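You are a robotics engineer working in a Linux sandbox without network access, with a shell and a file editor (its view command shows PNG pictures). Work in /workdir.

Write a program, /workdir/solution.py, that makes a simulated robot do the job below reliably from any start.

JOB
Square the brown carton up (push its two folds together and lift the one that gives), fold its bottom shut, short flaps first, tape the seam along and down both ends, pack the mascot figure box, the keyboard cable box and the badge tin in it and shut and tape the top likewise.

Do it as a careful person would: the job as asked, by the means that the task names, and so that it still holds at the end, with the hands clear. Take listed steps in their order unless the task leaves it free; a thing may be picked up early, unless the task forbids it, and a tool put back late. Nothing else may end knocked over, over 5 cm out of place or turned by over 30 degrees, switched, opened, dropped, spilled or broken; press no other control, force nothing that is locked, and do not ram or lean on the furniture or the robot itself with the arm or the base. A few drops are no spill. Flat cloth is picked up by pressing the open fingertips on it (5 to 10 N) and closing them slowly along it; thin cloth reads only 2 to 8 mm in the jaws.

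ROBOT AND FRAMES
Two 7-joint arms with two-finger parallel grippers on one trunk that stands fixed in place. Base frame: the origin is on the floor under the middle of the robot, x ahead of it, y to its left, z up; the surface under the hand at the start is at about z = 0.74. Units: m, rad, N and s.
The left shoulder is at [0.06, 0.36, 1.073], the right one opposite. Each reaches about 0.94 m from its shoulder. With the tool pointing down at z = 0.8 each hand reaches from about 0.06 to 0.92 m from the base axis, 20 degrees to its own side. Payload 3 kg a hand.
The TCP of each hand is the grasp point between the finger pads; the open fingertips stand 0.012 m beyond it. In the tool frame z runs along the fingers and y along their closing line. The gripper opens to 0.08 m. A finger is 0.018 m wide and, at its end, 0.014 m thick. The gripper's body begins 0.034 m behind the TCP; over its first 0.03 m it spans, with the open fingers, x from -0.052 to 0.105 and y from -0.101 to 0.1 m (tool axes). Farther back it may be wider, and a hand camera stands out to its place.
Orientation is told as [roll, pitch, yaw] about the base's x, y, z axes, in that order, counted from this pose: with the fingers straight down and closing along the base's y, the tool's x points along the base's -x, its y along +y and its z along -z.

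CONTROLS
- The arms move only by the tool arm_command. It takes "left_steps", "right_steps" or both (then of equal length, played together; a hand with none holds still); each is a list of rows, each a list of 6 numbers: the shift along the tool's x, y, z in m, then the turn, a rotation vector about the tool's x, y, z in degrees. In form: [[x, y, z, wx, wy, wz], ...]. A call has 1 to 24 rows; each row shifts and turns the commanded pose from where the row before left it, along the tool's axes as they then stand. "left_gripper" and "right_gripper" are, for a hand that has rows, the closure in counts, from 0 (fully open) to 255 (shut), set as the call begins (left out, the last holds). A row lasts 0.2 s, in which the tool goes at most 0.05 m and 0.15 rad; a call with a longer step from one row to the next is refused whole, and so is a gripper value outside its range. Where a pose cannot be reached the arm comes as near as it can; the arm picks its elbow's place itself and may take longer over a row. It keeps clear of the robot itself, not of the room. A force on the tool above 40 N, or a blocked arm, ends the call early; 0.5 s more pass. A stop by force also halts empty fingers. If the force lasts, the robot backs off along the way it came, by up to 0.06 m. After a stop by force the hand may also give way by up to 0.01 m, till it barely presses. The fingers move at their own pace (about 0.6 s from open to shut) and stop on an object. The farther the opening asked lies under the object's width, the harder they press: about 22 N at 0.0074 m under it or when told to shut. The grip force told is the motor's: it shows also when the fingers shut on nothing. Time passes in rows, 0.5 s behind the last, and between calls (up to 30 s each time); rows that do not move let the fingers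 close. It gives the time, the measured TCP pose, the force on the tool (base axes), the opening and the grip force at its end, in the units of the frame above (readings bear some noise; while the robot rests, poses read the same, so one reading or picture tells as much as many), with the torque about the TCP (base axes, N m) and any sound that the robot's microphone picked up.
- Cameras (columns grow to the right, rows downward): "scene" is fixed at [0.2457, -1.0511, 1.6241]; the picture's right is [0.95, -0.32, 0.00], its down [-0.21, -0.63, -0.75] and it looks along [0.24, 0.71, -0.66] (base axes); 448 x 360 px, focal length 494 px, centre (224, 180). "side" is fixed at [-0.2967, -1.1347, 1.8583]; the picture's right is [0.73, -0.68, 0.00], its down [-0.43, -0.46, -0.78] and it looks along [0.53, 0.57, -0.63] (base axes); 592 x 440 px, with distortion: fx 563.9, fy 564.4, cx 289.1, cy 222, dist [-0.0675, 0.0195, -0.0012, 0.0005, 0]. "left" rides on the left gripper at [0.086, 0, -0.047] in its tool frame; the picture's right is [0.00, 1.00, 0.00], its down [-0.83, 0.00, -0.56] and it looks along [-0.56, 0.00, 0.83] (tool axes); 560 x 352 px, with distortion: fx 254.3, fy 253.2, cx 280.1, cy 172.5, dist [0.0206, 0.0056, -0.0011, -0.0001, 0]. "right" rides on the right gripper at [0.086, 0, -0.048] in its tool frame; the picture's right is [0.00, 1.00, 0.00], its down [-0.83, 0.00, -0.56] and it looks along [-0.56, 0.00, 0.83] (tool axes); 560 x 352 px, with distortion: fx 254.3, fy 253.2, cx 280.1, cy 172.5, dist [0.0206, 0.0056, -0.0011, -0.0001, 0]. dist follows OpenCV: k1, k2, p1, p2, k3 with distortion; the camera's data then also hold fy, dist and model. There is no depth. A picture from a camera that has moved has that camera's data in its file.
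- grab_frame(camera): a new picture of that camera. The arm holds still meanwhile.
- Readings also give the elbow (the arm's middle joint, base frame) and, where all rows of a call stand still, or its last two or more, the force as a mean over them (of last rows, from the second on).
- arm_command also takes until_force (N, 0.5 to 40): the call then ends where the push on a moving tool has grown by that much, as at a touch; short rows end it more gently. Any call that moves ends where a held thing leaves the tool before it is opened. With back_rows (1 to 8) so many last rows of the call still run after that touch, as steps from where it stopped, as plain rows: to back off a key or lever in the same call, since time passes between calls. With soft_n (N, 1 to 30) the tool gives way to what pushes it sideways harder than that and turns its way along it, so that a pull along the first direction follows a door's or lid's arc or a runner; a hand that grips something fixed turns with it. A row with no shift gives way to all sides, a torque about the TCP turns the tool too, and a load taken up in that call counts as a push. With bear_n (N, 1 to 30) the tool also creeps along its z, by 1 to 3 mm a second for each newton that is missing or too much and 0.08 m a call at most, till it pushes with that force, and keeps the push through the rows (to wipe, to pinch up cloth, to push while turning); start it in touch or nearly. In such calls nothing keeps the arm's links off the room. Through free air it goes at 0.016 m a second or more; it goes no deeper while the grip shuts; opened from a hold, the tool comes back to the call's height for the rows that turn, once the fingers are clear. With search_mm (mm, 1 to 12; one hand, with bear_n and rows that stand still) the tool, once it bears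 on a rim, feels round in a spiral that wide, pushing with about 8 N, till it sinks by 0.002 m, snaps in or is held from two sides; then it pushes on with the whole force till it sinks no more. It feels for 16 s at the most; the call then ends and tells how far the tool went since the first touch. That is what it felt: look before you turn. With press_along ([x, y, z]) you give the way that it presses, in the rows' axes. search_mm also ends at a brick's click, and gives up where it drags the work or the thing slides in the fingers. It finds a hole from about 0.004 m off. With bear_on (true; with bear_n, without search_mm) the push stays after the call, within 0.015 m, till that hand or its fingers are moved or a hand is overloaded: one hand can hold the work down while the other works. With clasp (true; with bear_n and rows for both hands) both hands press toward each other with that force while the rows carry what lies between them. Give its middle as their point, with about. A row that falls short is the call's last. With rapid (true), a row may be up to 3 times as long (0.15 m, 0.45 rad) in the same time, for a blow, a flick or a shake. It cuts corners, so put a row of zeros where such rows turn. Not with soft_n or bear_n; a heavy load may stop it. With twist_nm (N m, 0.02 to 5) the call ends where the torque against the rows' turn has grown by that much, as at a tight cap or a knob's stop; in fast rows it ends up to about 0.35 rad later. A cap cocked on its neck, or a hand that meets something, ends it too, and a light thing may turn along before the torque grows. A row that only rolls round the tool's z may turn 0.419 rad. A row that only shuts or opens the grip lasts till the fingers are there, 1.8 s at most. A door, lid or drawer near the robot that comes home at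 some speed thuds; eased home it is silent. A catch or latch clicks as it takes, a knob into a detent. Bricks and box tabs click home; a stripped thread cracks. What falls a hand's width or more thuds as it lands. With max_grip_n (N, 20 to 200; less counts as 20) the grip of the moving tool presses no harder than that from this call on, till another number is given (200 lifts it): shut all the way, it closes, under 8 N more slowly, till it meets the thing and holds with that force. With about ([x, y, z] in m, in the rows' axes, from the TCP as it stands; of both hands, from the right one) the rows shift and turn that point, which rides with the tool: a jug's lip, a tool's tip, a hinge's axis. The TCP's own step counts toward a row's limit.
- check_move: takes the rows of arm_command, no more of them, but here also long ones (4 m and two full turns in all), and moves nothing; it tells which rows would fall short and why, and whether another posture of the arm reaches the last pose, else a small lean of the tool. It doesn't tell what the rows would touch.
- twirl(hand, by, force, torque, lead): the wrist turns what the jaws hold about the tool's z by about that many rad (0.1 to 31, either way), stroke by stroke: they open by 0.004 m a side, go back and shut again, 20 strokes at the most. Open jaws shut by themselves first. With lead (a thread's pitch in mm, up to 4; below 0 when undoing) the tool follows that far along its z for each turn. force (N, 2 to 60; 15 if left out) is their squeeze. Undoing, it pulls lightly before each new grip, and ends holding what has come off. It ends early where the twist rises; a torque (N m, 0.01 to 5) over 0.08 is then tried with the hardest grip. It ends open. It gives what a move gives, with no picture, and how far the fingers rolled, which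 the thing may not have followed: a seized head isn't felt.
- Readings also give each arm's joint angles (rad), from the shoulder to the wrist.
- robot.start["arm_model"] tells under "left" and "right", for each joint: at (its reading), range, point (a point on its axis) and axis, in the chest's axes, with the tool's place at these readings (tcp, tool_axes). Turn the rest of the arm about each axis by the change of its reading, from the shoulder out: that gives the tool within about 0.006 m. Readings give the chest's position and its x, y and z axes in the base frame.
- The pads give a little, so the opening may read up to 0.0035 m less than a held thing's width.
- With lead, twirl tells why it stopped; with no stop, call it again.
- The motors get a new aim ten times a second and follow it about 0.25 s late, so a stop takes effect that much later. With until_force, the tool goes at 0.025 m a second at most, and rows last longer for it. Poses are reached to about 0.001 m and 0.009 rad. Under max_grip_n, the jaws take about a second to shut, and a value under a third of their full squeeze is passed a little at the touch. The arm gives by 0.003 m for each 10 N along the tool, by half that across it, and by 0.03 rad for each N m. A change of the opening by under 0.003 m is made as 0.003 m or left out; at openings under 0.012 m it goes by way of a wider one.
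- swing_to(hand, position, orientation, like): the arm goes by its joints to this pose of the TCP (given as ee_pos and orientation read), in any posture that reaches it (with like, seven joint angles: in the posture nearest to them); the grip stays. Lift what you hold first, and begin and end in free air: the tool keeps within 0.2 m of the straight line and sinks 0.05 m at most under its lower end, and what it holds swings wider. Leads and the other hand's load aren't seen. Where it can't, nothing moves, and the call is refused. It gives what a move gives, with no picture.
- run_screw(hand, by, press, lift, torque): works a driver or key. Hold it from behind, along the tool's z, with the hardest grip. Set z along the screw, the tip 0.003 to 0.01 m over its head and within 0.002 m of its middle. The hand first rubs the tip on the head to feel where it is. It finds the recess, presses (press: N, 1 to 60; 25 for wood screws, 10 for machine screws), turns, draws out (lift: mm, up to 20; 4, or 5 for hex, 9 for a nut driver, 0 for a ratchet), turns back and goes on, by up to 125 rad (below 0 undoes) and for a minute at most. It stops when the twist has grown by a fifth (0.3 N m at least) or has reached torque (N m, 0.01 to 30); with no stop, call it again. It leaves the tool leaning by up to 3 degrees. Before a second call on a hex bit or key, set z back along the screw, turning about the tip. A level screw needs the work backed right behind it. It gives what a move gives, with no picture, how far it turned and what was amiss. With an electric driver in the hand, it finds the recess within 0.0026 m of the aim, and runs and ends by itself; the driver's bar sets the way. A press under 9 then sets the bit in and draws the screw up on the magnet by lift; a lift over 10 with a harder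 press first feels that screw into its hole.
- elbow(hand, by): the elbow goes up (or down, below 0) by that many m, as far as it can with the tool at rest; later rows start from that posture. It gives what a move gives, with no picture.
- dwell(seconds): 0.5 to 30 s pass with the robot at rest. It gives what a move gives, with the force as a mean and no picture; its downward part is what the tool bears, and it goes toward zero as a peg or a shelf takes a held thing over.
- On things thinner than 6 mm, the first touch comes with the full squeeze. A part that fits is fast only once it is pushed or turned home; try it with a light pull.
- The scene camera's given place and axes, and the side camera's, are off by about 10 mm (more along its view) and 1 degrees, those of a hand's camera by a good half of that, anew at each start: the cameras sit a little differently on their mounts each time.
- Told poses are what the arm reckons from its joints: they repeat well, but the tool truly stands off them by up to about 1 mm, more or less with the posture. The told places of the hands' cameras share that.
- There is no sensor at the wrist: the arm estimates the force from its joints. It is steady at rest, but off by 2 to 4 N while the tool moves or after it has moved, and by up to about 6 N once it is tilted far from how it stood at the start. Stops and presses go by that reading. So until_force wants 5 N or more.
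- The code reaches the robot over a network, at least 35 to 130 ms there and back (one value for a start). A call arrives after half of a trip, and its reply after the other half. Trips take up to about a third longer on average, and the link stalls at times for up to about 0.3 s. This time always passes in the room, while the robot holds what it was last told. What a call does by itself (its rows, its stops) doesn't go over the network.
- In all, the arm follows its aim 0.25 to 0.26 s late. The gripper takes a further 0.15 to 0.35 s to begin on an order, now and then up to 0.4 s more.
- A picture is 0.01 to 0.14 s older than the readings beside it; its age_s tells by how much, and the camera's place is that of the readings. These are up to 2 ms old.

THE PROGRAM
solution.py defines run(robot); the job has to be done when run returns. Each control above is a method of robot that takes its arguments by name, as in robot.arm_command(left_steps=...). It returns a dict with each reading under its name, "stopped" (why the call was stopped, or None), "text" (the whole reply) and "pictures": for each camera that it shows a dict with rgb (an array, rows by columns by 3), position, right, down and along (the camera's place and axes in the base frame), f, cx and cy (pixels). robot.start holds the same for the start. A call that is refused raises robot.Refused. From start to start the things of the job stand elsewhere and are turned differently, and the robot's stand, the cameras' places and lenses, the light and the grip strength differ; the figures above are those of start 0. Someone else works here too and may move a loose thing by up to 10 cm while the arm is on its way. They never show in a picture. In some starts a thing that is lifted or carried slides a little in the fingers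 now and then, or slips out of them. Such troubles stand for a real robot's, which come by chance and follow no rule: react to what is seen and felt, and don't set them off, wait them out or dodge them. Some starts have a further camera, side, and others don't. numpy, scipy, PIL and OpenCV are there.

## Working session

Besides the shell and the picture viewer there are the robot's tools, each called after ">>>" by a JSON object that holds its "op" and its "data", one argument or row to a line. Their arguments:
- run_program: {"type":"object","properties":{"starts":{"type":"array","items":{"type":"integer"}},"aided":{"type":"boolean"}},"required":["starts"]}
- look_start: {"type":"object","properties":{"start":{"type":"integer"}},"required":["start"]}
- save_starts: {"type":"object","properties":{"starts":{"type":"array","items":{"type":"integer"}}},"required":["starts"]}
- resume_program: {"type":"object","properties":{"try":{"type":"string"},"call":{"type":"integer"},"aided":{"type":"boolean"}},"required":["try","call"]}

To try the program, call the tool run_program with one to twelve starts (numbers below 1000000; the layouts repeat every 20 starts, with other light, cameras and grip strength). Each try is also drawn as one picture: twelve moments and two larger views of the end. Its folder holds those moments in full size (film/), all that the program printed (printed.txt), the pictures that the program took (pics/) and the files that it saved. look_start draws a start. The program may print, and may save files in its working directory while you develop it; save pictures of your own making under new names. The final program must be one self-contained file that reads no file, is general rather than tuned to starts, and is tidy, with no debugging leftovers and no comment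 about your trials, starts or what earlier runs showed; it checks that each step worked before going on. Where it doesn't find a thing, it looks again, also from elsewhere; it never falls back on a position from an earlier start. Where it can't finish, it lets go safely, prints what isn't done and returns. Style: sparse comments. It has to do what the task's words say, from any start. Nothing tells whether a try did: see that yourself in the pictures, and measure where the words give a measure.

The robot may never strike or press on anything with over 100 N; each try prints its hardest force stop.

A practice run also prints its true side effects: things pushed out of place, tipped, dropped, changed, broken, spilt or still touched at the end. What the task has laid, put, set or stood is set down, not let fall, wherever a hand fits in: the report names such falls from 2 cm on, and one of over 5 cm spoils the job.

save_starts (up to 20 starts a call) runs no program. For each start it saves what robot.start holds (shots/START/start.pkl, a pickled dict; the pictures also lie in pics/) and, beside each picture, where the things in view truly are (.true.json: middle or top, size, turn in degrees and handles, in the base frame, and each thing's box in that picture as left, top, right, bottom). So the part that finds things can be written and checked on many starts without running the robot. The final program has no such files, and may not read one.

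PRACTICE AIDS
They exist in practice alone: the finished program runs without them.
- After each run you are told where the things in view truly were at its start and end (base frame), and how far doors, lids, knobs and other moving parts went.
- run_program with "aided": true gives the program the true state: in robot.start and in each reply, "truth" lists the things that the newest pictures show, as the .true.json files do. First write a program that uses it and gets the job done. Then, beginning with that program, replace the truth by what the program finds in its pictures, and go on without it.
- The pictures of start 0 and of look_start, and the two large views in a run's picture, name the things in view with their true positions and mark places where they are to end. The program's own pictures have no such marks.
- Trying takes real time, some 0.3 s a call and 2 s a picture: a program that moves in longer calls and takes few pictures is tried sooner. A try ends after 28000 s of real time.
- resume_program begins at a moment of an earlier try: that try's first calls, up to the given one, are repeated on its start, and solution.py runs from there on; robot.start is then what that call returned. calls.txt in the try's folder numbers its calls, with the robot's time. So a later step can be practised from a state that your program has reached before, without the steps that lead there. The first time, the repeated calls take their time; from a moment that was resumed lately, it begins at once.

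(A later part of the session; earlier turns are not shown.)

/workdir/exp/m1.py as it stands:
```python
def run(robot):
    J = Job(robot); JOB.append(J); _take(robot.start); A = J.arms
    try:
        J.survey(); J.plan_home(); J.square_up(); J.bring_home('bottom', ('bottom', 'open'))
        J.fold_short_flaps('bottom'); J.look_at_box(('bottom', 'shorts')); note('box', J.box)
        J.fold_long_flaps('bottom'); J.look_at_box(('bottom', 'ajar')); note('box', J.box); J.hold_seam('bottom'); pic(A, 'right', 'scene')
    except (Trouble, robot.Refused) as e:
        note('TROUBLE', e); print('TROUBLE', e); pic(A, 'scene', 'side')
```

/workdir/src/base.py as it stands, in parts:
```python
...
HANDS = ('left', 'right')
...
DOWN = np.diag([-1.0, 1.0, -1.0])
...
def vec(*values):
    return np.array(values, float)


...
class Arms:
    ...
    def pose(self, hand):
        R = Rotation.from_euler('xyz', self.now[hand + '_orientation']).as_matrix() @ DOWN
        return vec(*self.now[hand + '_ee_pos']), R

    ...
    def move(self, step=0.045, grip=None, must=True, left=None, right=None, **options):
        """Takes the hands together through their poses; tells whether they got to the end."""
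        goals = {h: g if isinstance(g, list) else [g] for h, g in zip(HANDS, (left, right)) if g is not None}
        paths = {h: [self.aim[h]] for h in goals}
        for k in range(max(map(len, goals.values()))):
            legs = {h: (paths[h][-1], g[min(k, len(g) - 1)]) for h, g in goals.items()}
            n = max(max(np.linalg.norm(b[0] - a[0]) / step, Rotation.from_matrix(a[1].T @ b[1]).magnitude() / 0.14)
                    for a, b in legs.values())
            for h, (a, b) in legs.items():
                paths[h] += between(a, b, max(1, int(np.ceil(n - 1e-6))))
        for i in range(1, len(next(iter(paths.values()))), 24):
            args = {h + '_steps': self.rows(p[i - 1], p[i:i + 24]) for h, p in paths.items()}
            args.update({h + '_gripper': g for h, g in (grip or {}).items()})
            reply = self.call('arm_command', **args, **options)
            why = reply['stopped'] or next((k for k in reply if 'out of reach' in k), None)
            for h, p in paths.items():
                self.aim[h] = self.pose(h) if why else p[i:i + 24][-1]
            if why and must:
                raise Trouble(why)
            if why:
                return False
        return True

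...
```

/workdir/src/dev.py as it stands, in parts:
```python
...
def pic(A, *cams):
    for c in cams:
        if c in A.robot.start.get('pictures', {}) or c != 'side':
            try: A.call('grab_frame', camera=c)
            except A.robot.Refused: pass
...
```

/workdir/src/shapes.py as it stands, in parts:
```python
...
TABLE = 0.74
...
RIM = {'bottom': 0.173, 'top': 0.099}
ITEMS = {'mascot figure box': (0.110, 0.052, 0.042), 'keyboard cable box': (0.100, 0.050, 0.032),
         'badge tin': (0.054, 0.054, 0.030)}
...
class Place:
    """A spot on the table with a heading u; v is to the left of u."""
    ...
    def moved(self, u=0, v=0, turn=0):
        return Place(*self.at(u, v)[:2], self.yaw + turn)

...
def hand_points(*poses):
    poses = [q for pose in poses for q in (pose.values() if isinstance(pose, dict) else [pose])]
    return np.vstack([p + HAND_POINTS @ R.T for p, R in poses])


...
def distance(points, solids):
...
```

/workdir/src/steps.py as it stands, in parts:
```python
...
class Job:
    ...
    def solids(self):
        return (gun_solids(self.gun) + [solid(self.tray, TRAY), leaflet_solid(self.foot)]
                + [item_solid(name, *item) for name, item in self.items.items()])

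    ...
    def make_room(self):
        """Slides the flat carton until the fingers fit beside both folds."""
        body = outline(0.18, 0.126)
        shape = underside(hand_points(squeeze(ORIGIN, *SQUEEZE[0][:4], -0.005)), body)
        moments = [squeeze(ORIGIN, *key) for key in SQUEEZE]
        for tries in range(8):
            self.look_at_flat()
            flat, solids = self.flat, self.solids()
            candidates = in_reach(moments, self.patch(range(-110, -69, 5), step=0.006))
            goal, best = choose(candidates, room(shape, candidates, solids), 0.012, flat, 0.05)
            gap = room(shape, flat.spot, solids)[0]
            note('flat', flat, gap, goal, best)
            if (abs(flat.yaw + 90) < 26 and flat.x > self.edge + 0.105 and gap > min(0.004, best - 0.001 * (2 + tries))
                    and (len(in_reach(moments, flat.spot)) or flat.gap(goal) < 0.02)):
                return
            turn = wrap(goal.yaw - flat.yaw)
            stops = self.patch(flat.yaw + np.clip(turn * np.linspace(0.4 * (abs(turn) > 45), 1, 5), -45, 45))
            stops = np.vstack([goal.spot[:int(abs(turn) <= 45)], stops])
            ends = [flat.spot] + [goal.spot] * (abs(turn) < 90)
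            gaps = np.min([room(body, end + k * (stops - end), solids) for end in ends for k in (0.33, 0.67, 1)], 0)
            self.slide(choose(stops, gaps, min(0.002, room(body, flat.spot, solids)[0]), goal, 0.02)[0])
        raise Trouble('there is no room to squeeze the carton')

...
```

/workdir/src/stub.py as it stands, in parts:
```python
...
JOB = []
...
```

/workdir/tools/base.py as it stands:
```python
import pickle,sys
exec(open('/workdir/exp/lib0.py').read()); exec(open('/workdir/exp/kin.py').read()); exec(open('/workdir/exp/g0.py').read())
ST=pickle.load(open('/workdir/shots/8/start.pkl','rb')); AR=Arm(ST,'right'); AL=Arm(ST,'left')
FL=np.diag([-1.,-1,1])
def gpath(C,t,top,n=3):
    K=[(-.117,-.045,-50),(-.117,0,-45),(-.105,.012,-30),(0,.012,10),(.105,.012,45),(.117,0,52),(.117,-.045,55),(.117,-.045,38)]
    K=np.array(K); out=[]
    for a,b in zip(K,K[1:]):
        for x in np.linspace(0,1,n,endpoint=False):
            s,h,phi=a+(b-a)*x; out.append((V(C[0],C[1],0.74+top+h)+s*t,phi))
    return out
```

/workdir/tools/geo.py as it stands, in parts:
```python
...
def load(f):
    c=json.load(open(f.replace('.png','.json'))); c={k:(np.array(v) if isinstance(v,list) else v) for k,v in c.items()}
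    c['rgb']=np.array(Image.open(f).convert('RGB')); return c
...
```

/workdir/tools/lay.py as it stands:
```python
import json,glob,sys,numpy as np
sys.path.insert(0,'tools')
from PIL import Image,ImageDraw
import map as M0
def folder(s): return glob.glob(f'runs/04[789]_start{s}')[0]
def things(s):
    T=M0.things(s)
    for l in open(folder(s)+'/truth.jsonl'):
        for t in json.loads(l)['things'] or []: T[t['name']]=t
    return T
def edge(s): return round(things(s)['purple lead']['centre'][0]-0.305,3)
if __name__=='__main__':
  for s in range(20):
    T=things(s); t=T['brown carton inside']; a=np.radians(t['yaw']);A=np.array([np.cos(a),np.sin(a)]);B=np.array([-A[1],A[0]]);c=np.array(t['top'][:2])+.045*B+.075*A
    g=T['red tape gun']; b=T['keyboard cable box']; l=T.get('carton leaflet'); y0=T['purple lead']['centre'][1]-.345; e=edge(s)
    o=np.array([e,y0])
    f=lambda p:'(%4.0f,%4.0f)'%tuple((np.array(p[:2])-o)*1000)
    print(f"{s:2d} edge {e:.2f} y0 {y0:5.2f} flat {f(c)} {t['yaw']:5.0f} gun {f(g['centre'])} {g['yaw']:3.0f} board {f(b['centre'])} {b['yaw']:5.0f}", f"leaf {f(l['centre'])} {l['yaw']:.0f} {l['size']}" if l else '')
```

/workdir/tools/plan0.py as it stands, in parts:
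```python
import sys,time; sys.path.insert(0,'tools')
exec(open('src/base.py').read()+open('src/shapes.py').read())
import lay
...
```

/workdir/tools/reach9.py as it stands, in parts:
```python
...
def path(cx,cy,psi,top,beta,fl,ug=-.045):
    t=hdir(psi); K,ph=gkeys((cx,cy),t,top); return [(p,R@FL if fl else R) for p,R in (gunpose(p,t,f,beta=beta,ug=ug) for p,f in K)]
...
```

```bash
cd /workdir && sed -i 's/ends = \[flat.spot\] + \[goal.spot\] \* (abs(turn) < 90)/ends = [flat.spot, goal.spot] if abs(turn) < 90 else [flat.spot]/' src/steps.py && cat > tools/mock.py <<'E'
"""mock.py mainfile starts... : dry run, prints plan and least clearances per step"""
import sys,pickle,inspect; sys.path.insert(0,'tools')
import lay
exec(open('src/base.py').read()+open('src/shapes.py').read()+open('src/steps.py').read()+open(sys.argv[1]).read())
np.set_printoptions(precision=3,suppress=True,linewidth=170)
OUT=[];JOB=[]
def note(tag,*a):
    if tag in('home','stand','flip','slide','TROUBLE'): OUT.append(tag+' '+' '.join(f'({x.x:.2f},{x.y:.2f},{x.yaw:.0f})' if isinstance(x,Place) else f'{x*1e3:.0f}' if isinstance(x,(float,np.floating)) else str(x) for x in a))
def pic(*a): pass
def _take(*a): pass
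class Eyes:
    def __init__(s,arms): pass
    def shoot(s,*h): return []
    def calibrate(s,v): pass
    def everything(s,v):
        T=lay.things(S); e=lay.edge(S); y0=T['purple lead']['centre'][1]-.345; P=lambda t:Place(*t['centre'][:2],t['yaw'])
        t=T['brown carton inside']; l=T.get('carton leaflet'); leaf=P(l) if l else Place(e+.505,y0-.22,-90)
        return Place(*t['top'][:2],t['yaw']).moved(.075,.045),P(T['red tape gun']),{n:(P(T[n]),sz,.006) for n,sz in ITEMS.items()},P(T['keyboard cable box']),leaf.moved(0,-.0965),e
    def flat(s,v,g): return g
    def gun(s,v,g): return g
    def item(s,n,v,g): return g
    def box(s,v,g,st): return g
    def __getattr__(s,n): return lambda *a,**k: True
class Robot:
    class Refused(Exception): pass
    def __init__(s):
        s.start=pickle.load(open(f'shots/{S}/start.pkl','rb')); s.o={k:v for k,v in s.start.items() if k!='pictures'}; s.o['stopped']=None; s.rows=0; s.calls=0; s.gaps={}
    def put(s,h,p,R):
        s.o[h+'_ee_pos']=list(p); s.o[h+'_orientation']=list(Rotation.from_matrix(R@DOWN).as_euler('xyz'))
        J=JOB[0]
        if J.gun:
            st=[f.function for f in inspect.stack(0) if hasattr(Job,f.function) and f.function!='run']; pts=hand_points((p,R))
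            g=[distance(pts,[o]).min() for o in J.solids()]+[pts[:,2].min()-TABLE+.02]; i=int(np.argmin(g)); k=st[0] if st else '?'
            nm=(['handle','roll','nose','tray','leaf']+[n[:4] for n in J.items]+['table'])[i]
            if g[i]<s.gaps.get(k,(1,))[0]: s.gaps[k]=g[i],h[0]+':'+nm
    def arm_command(s,**a):
        s.calls+=1
        for h in HANDS:
            p=vec(*s.o[h+'_ee_pos']); R=Rotation.from_euler('xyz',s.o[h+'_orientation']).as_matrix()@DOWN
            for r in a.get(h+'_steps',[]):
                assert np.linalg.norm(r[:3])<=.05 and np.radians(np.linalg.norm(r[3:]))<=.15
                p=p+R@r[:3]; R=R@Rotation.from_rotvec(r[3:],degrees=True).as_matrix(); s.put(h,p,R)
            if h+'_gripper' in a: s.o[h+'_width']=.08*(1-a[h+'_gripper']/255)
        s.rows+=max(len(a.get(h+'_steps',[])) for h in HANDS); return dict(s.o)
    def swing_to(s,hand,position,orientation,like):
        s.put(hand,vec(*position),Rotation.from_euler('xyz',orientation).as_matrix()@DOWN); return dict(s.o)
MOCK=True
for S in map(int,sys.argv[2:] or range(20)):
    OUT.clear(); JOB.clear(); r=Robot(); run(r)
    print(S,f'{r.rows*.2+r.calls*.65:.0f}s',*OUT,'|',*[f'{k}={g*1e3:.0f}{n}' for k,(g,n) in r.gaps.items() if g<.012])
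E
python3 tools/mock.py exp/m1.py
```

```text
0 121s home (0.57,-0.21,92) 38 slide (0.58,-0.24,-85) stand (0.51,-0.21,-95) 24 | slide=3r:roll square_up=5r:roll
1 111s home (0.53,-0.12,92) 53 stand (0.52,-0.10,-100) 24 | square_up=8l:masc
2 120s home (0.52,-0.15,96) 25 slide (0.37,-0.15,-85) stand (0.36,-0.14,-105) 20 | slide=3r:roll square_up=1r:roll
3 111s home (0.53,-0.17,92) 35 stand (0.50,-0.17,-100) 21 | square_up=11r:roll
4 120s home (0.51,-0.15,92) 37 slide (0.41,-0.16,-85) stand (0.39,-0.15,-105) 22 | slide=3r:roll
5 120s home (0.54,-0.11,96) 34 slide (0.48,-0.19,-95) stand (0.48,-0.17,-100) 23 | slide=12r:roll
6 111s home (0.53,-0.22,92) 39 stand (0.51,-0.24,-90) 23 |
7 120s home (0.56,-0.25,96) 33 slide (0.47,-0.26,-75) stand (0.45,-0.25,-95) 20 | slide=3r:roll square_up=9r:roll
8 111s home (0.54,-0.16,92) 35 stand (0.42,-0.19,-85) 20 |
9 111s home (0.50,-0.23,92) 38 stand (0.43,-0.25,-100) 30 |
10 112s home (0.50,-0.09,92) 36 stand (0.48,-0.10,-100) 21 |
11 128s home (0.53,-0.12,92) 35 slide (0.59,-0.13,-73) slide (0.59,-0.12,-80) stand (0.51,-0.12,-100) 20 | slide=5r:roll square_up=9r:roll
12 110s home (0.48,-0.20,96) 32 stand (0.42,-0.23,-85) 23 |
13 119s home (0.52,-0.13,96) 32 slide (0.59,-0.14,-95) stand (0.52,-0.11,-100) 22 | slide=3r:roll square_up=8r:roll
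14 119s home (0.53,-0.16,92) 36 slide (0.53,-0.21,-105) stand (0.51,-0.21,-95) 28 |
15 141s home (0.54,-0.21,88) 36 slide (0.38,-0.24,-51) slide (0.37,-0.24,-75) slide (0.37,-0.23,-75) stand (0.36,-0.22,-100) 20 | slide=3r:roll square_up=6r:roll
16 119s home (0.56,-0.10,96) 35 slide (0.45,-0.08,-80) stand (0.42,-0.09,-70) 21 | slide=3r:roll square_up=6r:roll
17 111s home (0.48,-0.20,96) 35 stand (0.47,-0.21,-100) 20 | square_up=5l:tray
18 119s home (0.58,-0.12,96) 32 slide (0.47,-0.14,-70) stand (0.46,-0.13,-105) 26 | slide=3r:roll square_up=2r:roll
19 118s home (0.54,-0.15,92) 35 slide (0.48,-0.18,-80) stand (0.46,-0.15,-85) 20 |
```

```bash
cd /workdir; ls; wc -l src/*.py exp/m1.py; cat src/base.py
```

```text
__pycache__
exp
mk.sh
pics
runs
shots
solution.py
src
start0
tools
v
  178 src/base.py
   31 src/dev.py
  209 src/shapes.py
  237 src/steps.py
   46 src/stub.py
   11 src/sv.py
    8 exp/m1.py
  720 total
"""Squares a flat carton up, shuts and tapes its bottom, packs three things, shuts and tapes its top."""
import cv2
import numpy as np
from scipy.optimize import least_squares
from scipy.spatial.transform import Rotation

X, Y, Z = np.eye(3)
HANDS = ('left', 'right')
SIDE = {'left': 1, 'right': -1}
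DOWN = np.diag([-1.0, 1.0, -1.0])
TIP = 0.012
OPEN, SHUT = 0, 255
EASY_POSTURE = (0, 0, 0, 2.2, 0, 1, 0)


class Trouble(Exception):
    pass


# ---------------------------------------------------------------- geometry

def vec(*values):
    return np.array(values, float)


def unit(v):
    return v / np.linalg.norm(v)


def cos(deg):
    return np.cos(np.radians(deg))


def sin(deg):
    return np.sin(np.radians(deg))


def rot(axis, deg):
    return Rotation.from_rotvec(unit(axis) * np.radians(deg)).as_matrix()


def heading(deg):
    return vec(cos(deg), sin(deg), 0)


def bearing(v):
    return np.degrees(np.arctan2(v[1], v[0]))


def wrap(deg, period=360):
    return (deg + period / 2) % period - period / 2


def frame(z, x=None, y=None):
    z = unit(z)
    x = unit(np.cross(y, z) if x is None else x - z * (x @ z))
    return np.column_stack([x, np.cross(z, x), z])


def down(yaw=0):
    return rot(Z, yaw) @ DOWN


def lean(toward, deg, camera=1):
    """Tool pointing down, its wrist leaning `toward`; the camera on that side (1) or opposite (-1)."""
    return frame(-cos(deg) * Z - sin(deg) * toward, x=camera * (cos(deg) * toward - sin(deg) * Z))


def touching(point, normal, R):
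    """Pose in which the fingertips' foremost edge lies on a surface."""
    return point - R @ vec(-0.009 * np.clip(8 * normal @ R[:, 0], -1, 1), 0, TIP), R


def shifted(pose, by):
    return pose[0] + by, pose[1]


def between(a, b, n):
    turn = Rotation.from_matrix(a[1].T @ b[1]).as_rotvec()
    return [(a[0] + (b[0] - a[0]) * k, a[1] @ Rotation.from_rotvec(turn * k).as_matrix())
            for k in np.arange(1, n + 1) / n]


def ramp(keys, steps):
    """Rows of numbers through the keys, no column changing by more than its step."""
    keys = np.array(keys, float)
    out = [keys[0]]
    for a, b in zip(keys, keys[1:]):
        n = max(1, int(np.ceil(np.max(np.abs(b - a) / steps))))
        out += [a + (b - a) * k / n for k in range(1, n + 1)]
    return out


def counts(opening):
    return int(round(255 * (1 - opening / 0.08)))


# ---------------------------------------------------------------- the arms

class Arms:
    def __init__(self, robot):
        self.robot = robot
        self.now = robot.start
        self.heard = ''
        self.aim = {h: self.pose(h) for h in HANDS}

    def pose(self, hand):
        R = Rotation.from_euler('xyz', self.now[hand + '_orientation']).as_matrix() @ DOWN
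        return vec(*self.now[hand + '_ee_pos']), R

    def force(self, hand):
        return vec(*self.now[hand + '_force'])

    def width(self, hand):
        return self.now[hand + '_width']

    def call(self, name, **args):
        reply = getattr(self.robot, name)(**args)
        if 'left_ee_pos' in reply:
            self.now = reply
        self.heard += str(reply.get('heard', ''))
        return reply

    def rows(self, start, poses):
        out = []
        for (p0, R0), (p1, R1) in zip([start] + poses, poses):
            turn = Rotation.from_matrix(R0.T @ R1).as_rotvec(degrees=True)
            out.append([float(v) for v in np.r_[R0.T @ (p1 - p0), turn]])
        return out

    def move(self, step=0.045, grip=None, must=True, left=None, right=None, **options):
        """Takes the hands together through their poses; tells whether they got to the end."""
        goals = {h: g if isinstance(g, list) else [g] for h, g in zip(HANDS, (left, right)) if g is not None}
        paths = {h: [self.aim[h]] for h in goals}
        for k in range(max(map(len, goals.values()))):
            legs = {h: (paths[h][-1], g[min(k, len(g) - 1)]) for h, g in goals.items()}
            n = max(max(np.linalg.norm(b[0] - a[0]) / step, Rotation.from_matrix(a[1].T @ b[1]).magnitude() / 0.14)
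                    for a, b in legs.values())
            for h, (a, b) in legs.items():
                paths[h] += between(a, b, max(1, int(np.ceil(n - 1e-6))))
        for i in range(1, len(next(iter(paths.values()))), 24):
            args = {h + '_steps': self.rows(p[i - 1], p[i:i + 24]) for h, p in paths.items()}
            args.update({h + '_gripper': g for h, g in (grip or {}).items()})
            reply = self.call('arm_command', **args, **options)
            why = reply['stopped'] or next((k for k in reply if 'out of reach' in k), None)
            for h, p in paths.items():
                self.aim[h] = self.pose(h) if why else p[i:i + 24][-1]
            if why and must:
                raise Trouble(why)
            if why:
                return False
        return True

    def play(self, moments, step=0.045, **options):
        return self.move(step, **{h: [m[h] for m in moments] for h in moments[0]}, **options)

    def lag(self, hand):
        """How far what the hand touches keeps it from its aim."""
        return self.pose(hand)[0] - self.aim[hand][0]

    def rise(self, height, *hands):
        low = {h: (vec(*self.aim[h][0][:2], height), self.aim[h][1]) for h in hands or HANDS if self.aim[h][0][2] < height}
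        if low:
            self.move(**low)

    def grip(self, **closure):
        self.move(grip=closure, **{h: [self.aim[h]] * 2 for h in closure})

    def shift(self, step=0.045, **by):
        return self.move(step, **{h: shifted(self.aim[h], d) for h, d in by.items()})

    def swing(self, hand, pose, like=EASY_POSTURE):
        angles = Rotation.from_matrix(pose[1] @ DOWN).as_euler('xyz')
        reply = self.call('swing_to', hand=hand, position=[float(v) for v in pose[0]],
                          orientation=[float(v) for v in angles], like=[float(v) for v in like])
        self.aim[hand] = self.pose(hand) if reply['stopped'] else pose
        if reply['stopped']:
            raise Trouble(reply['stopped'])
```

```bash
cd /workdir; cat src/shapes.py
```

```text
# ---------------------------------------------------------------- the things, and the hands' poses on them

TABLE = 0.74
HALF_LONG, HALF_WIDE, WALL, FLAP, BOARD = 0.105, 0.075, 0.101, 0.076, 0.0036
END, FACE = HALF_LONG + BOARD, HALF_WIDE + BOARD
HINGE = HALF_WIDE + BOARD / 2
RIM = {'bottom': 0.173, 'top': 0.099}
ITEMS = {'mascot figure box': (0.110, 0.052, 0.042), 'keyboard cable box': (0.100, 0.050, 0.032),
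         'badge tin': (0.054, 0.054, 0.030)}
TRAY = (0.150, 0.300, 0.006)
ROLL, ROLLER, GUN_GRIP = vec(0.035, 0.011), vec(0.1415, -0.049), vec(-0.052, -0.016)
GUN_LEAN, ROLLER_RADIUS = -16, 0.012


class Place:
    """A spot on the table with a heading u; v is to the left of u."""

    def __init__(self, x, y, yaw):
        self.x, self.y, self.yaw = x, y, yaw
        self.u, self.v = heading(yaw), heading(yaw + 90)
        self.spot = np.array([[x, y, yaw]], float)

    def at(self, u=0, v=0, z=0):
        return vec(self.x, self.y, TABLE + z) + u * self.u + v * self.v

    def moved(self, u=0, v=0, turn=0):
        return Place(*self.at(u, v)[:2], self.yaw + turn)

    def toward(self, other, k):
        return Place(self.x + k * (other.x - self.x), self.y + k * (other.y - self.y),
                     self.yaw + k * wrap(other.yaw - self.yaw))

    def gap(self, other):
        return np.hypot(self.x - other.x, self.y - other.y) + 0.002 * abs(wrap(self.yaw - other.yaw))


ORIGIN = Place(0, 0, 0)


CAMERA_AT = vec(0.086, 0, -0.0475)
CAMERA_AXES = np.column_stack([Y, unit(vec(-0.8264, 0, -0.563)), unit(vec(-0.563, 0, 0.8264))])


def viewing(eye, target, yaw):
    """Hand pose that puts its camera at eye, looking at target, the hand turned by yaw."""
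    along = unit(target - eye)
    right = heading(yaw + 90)
    right = unit(right - along * (right @ along))
    R = np.column_stack([right, np.cross(along, right), along]) @ CAMERA_AXES.T
    return eye - R @ CAMERA_AT, R


def on_flat(spot, height):
    """Both hands upright, either side of a spot whose heading runs from the left hand to the right."""
    return {h: touching(spot.at(-0.1 * s, 0, 2 * BOARD + height), Z, lean(-s * spot.u, 0)) for h, s in SIDE.items()}


def squeeze(flat, angle, rock, left_lean, right_lean, press):
    """Hands on the two folds of the carton, opened by angle and rocked onto its lower crease."""
    crease, u = flat.at(0.03, 0, 0.0033), flat.u
    press -= 0.0033 * min(1, angle / 60)
    left, right = lean(-u, left_lean), lean(u, right_lean)
    return {'left': (crease + 2 * HALF_LONG * (sin(rock) * Z - cos(rock) * u) + press * u
                     + left @ vec(0.009, 0, -0.011), left),
            'right': (crease + 2 * HALF_WIDE * (sin(angle - rock) * Z + cos(angle - rock) * u) - press * u
                      + right @ vec(0.009, 0, -0.0085), right)}


SQUEEZE = ((2, 0, 0, -12, 0.009), (12, 0, 0, -11, 0.009), (40, 0, 0, 0, 0.002), (60, 12, 5, 0, 0.001),
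           (90, 32, 12, 0, 0), (128, 54, 27, 10, 0), (133, 52, 38, 25, 0), (135, 45.6, 50, 45, 0.003))


def upend(place, height, turn, spread=0):
    """Hands on the fully squeezed carton, its middle over the place and turned toward standing."""
    angle, rock, left_lean, right_lean, press = SQUEEZE[-1]
    middle = sum(p for p, _ in squeeze(place, *SQUEEZE[-1]).values()) / 2
    ease = 250 * spread
    K = rot(-place.u, turn)
    hands = squeeze(place, angle, rock, left_lean - ease, right_lean - ease, press - spread)
    return {h: (place.at(z=height) + K @ (p - middle), K @ R) for h, (p, R) in hands.items()}


def over_near_flap(box, rim, above=0):
    return box.at(0, HINGE, rim + FLAP - 0.014 + above), lean(box.u, 0)


def on_short_flaps(box, rim, inward, height):
    """One open finger of each hand on a short flap."""
    hands = {}
    for h, s in SIDE.items():
        R = rot(box.v, 10 * s) @ frame(-Z, y=box.u)
        hands[h] = box.at(s * (0.107 - inward), 0, rim + height) - R @ vec(0, -s * 0.04, TIP), R
    return hands


def across_short_flaps(box, rim, height):
    return touching(box.at(0, 0.03, rim + height), Z, lean(box.v, 0))


def pinching_long_flap(box, rim, hand, angle, back=0):
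    """The left hand takes the far flap, the right hand the near one, each from its own end."""
    s = SIDE[hand]
    K = rot(box.u, -s * angle)
    return box.at(0, -s * HINGE, rim + 0.004) + K @ (0.062 * Z + s * (0.093 + back) * box.u), K @ lean(s * box.u, 72, -1)


def on_seam(box, rim, along, height):
    return touching(box.at(along, 0, rim + 0.006 + height), Z, lean(box.u, 12))


def gun_in_hand(roller, forward, tilt):
    """Hand pose with the gun's roller at a point and its handle tilted toward the travel."""
    u, v = -cos(tilt) * Z - sin(tilt) * forward, sin(tilt) * Z - cos(tilt) * forward
    du, dv = GUN_GRIP - ROLLER
    return roller + du * u + dv * v, frame(sin(GUN_LEAN) * u - cos(GUN_LEAN) * np.cross(u, v), y=v)


def on_gun(gun, above=0):
    return gun.at(*GUN_GRIP, 0.031 + above), frame(sin(GUN_LEAN) * gun.u - cos(GUN_LEAN) * Z, y=gun.v)


def clasp(box, height, roll, gap, right_gap=None):
    """Fingertips on both end walls: the left pair turns the carton, the right tip is its pivot."""
    point = box.at(z=height)
    pivot = lean(rot(Z, 8) @ -box.u, 77, -1)
    corner = vec(0.009, 0.008 * np.sign(pivot[:, 1] @ box.u), TIP)
    return {'left': touching(point + (END + gap) * box.u, box.u, rot(-box.u, roll) @ lean(box.u, 77, -1)),
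            'right': (point - (END + (gap if right_gap is None else right_gap)) * box.u - pivot @ corner, pivot)}


# ---------------------------------------------------------------- room on the table

def lattice(low, high, step=0.02):
    axes = [np.linspace(a, b, 1 + int(np.ceil((b - a) / step))) for a, b in zip(low, high)]
    return np.stack(np.meshgrid(*axes), -1).reshape(-1, len(axes))


HAND_POINTS = np.vstack([lattice(*corners) for corners in (
    ((-0.009, -0.04, -0.034), (0.009, 0.04, TIP)), ((-0.022, -0.1, -0.034), (0.022, 0.1, -0.034)),
    ((-0.03, -0.1, -0.1), (0.03, 0.1, -0.046)),
    ((-0.052, -0.017, -0.08), (-0.04, 0.017, -0.042)), ((0.072, -0.02, -0.075), (0.108, 0.02, -0.042)),
    ((-0.04, -0.04, -0.3), (0.04, 0.04, -0.11)))])


def hand_points(*poses):
    poses = [q for pose in poses for q in (pose.values() if isinstance(pose, dict) else [pose])]
    return np.vstack([p + HAND_POINTS @ R.T for p, R in poses])


def outline(half_u, half_v):
    points = lattice((-half_u, -half_v, TABLE + 0.003), (half_u, half_v, TABLE + 0.003))
    return points[(np.abs(points[:, :2]) > vec(half_u, half_v) - 0.001).any(1)]


def underside(*clouds):
    points = np.vstack(clouds)
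    points = points[np.argsort(points[:, 2])]
    return points[np.unique(np.round(points[:, :2] / 0.012), axis=0, return_index=True)[1]]


def solid(place, size, base=0, radius=0, tilt=0):
    R = np.column_stack([place.u, place.v, Z]) @ rot(X, tilt)
    return place.at(z=base) + R[:, 2] * size[2] / 2, R, vec(*size) / 2 - vec(radius, radius, 0), radius


def gun_solids(gun):
    return [solid(gun.moved(-0.088, -0.016), (0.13, 0.02, 0.044)), solid(gun.moved(*ROLL), (0.108, 0.108, 0.055), radius=0.054),
            solid(gun.moved(0.11, -0.035), (0.09, 0.055, 0.056))]


def leaflet_solid(foot):
    return solid(foot.moved(0, 0.002), (0.42, 0.004, 0.285), tilt=-20)


def item_solid(name, place, size, base):
    return solid(place, size, base, size[0] / 2 if 'tin' in name else 0)


def distance(points, solids):
    least = np.full(points.shape[:-1], 1.0, np.float32)
    for centre, R, half, radius in solids:
        q = np.abs((points - centre.astype(np.float32)) @ R.astype(np.float32)) - half.astype(np.float32)
        side = np.hypot(np.maximum(q[..., 0], 0), np.maximum(q[..., 1], 0)) + np.minimum(q[..., :2].max(-1), 0) - radius
        least = np.minimum(least, np.hypot(np.maximum(side, 0), np.maximum(q[..., 2], 0))
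                           + np.minimum(np.maximum(side, q[..., 2]), 0))
    return least


def spread(points, spots):
    """Points given about the origin, as they lie at each spot (x, y, yaw)."""
    c, s = cos(spots[:, 2:]), sin(spots[:, 2:])
    x, y, z = points.T
    return np.stack(np.broadcast_arrays(spots[:, :1] + c * x - s * y, spots[:, 1:2] + s * x + c * y, z), -1)


def room(shape, spots, solids):
    parts = np.array_split(spots, 1 + len(spots) // 200)
    return np.concatenate([distance(spread(shape, part).astype(np.float32), solids).min(1) for part in parts])


def in_reach(moments, spots):
    """The spots at which the wrists stay neither too near nor too far from their shoulders."""
    for h, s in SIDE.items():
        wrists = spread(np.array([m[h][0] - 0.245 * m[h][1][:, 2] for m in moments]), spots)
        spans = np.linalg.norm(wrists - vec(0.06, 0.36 * s, 1.073), axis=2)
        spots = spots[((spans > 0.325) & (spans < 0.77)).all(1)]
    return spots
```

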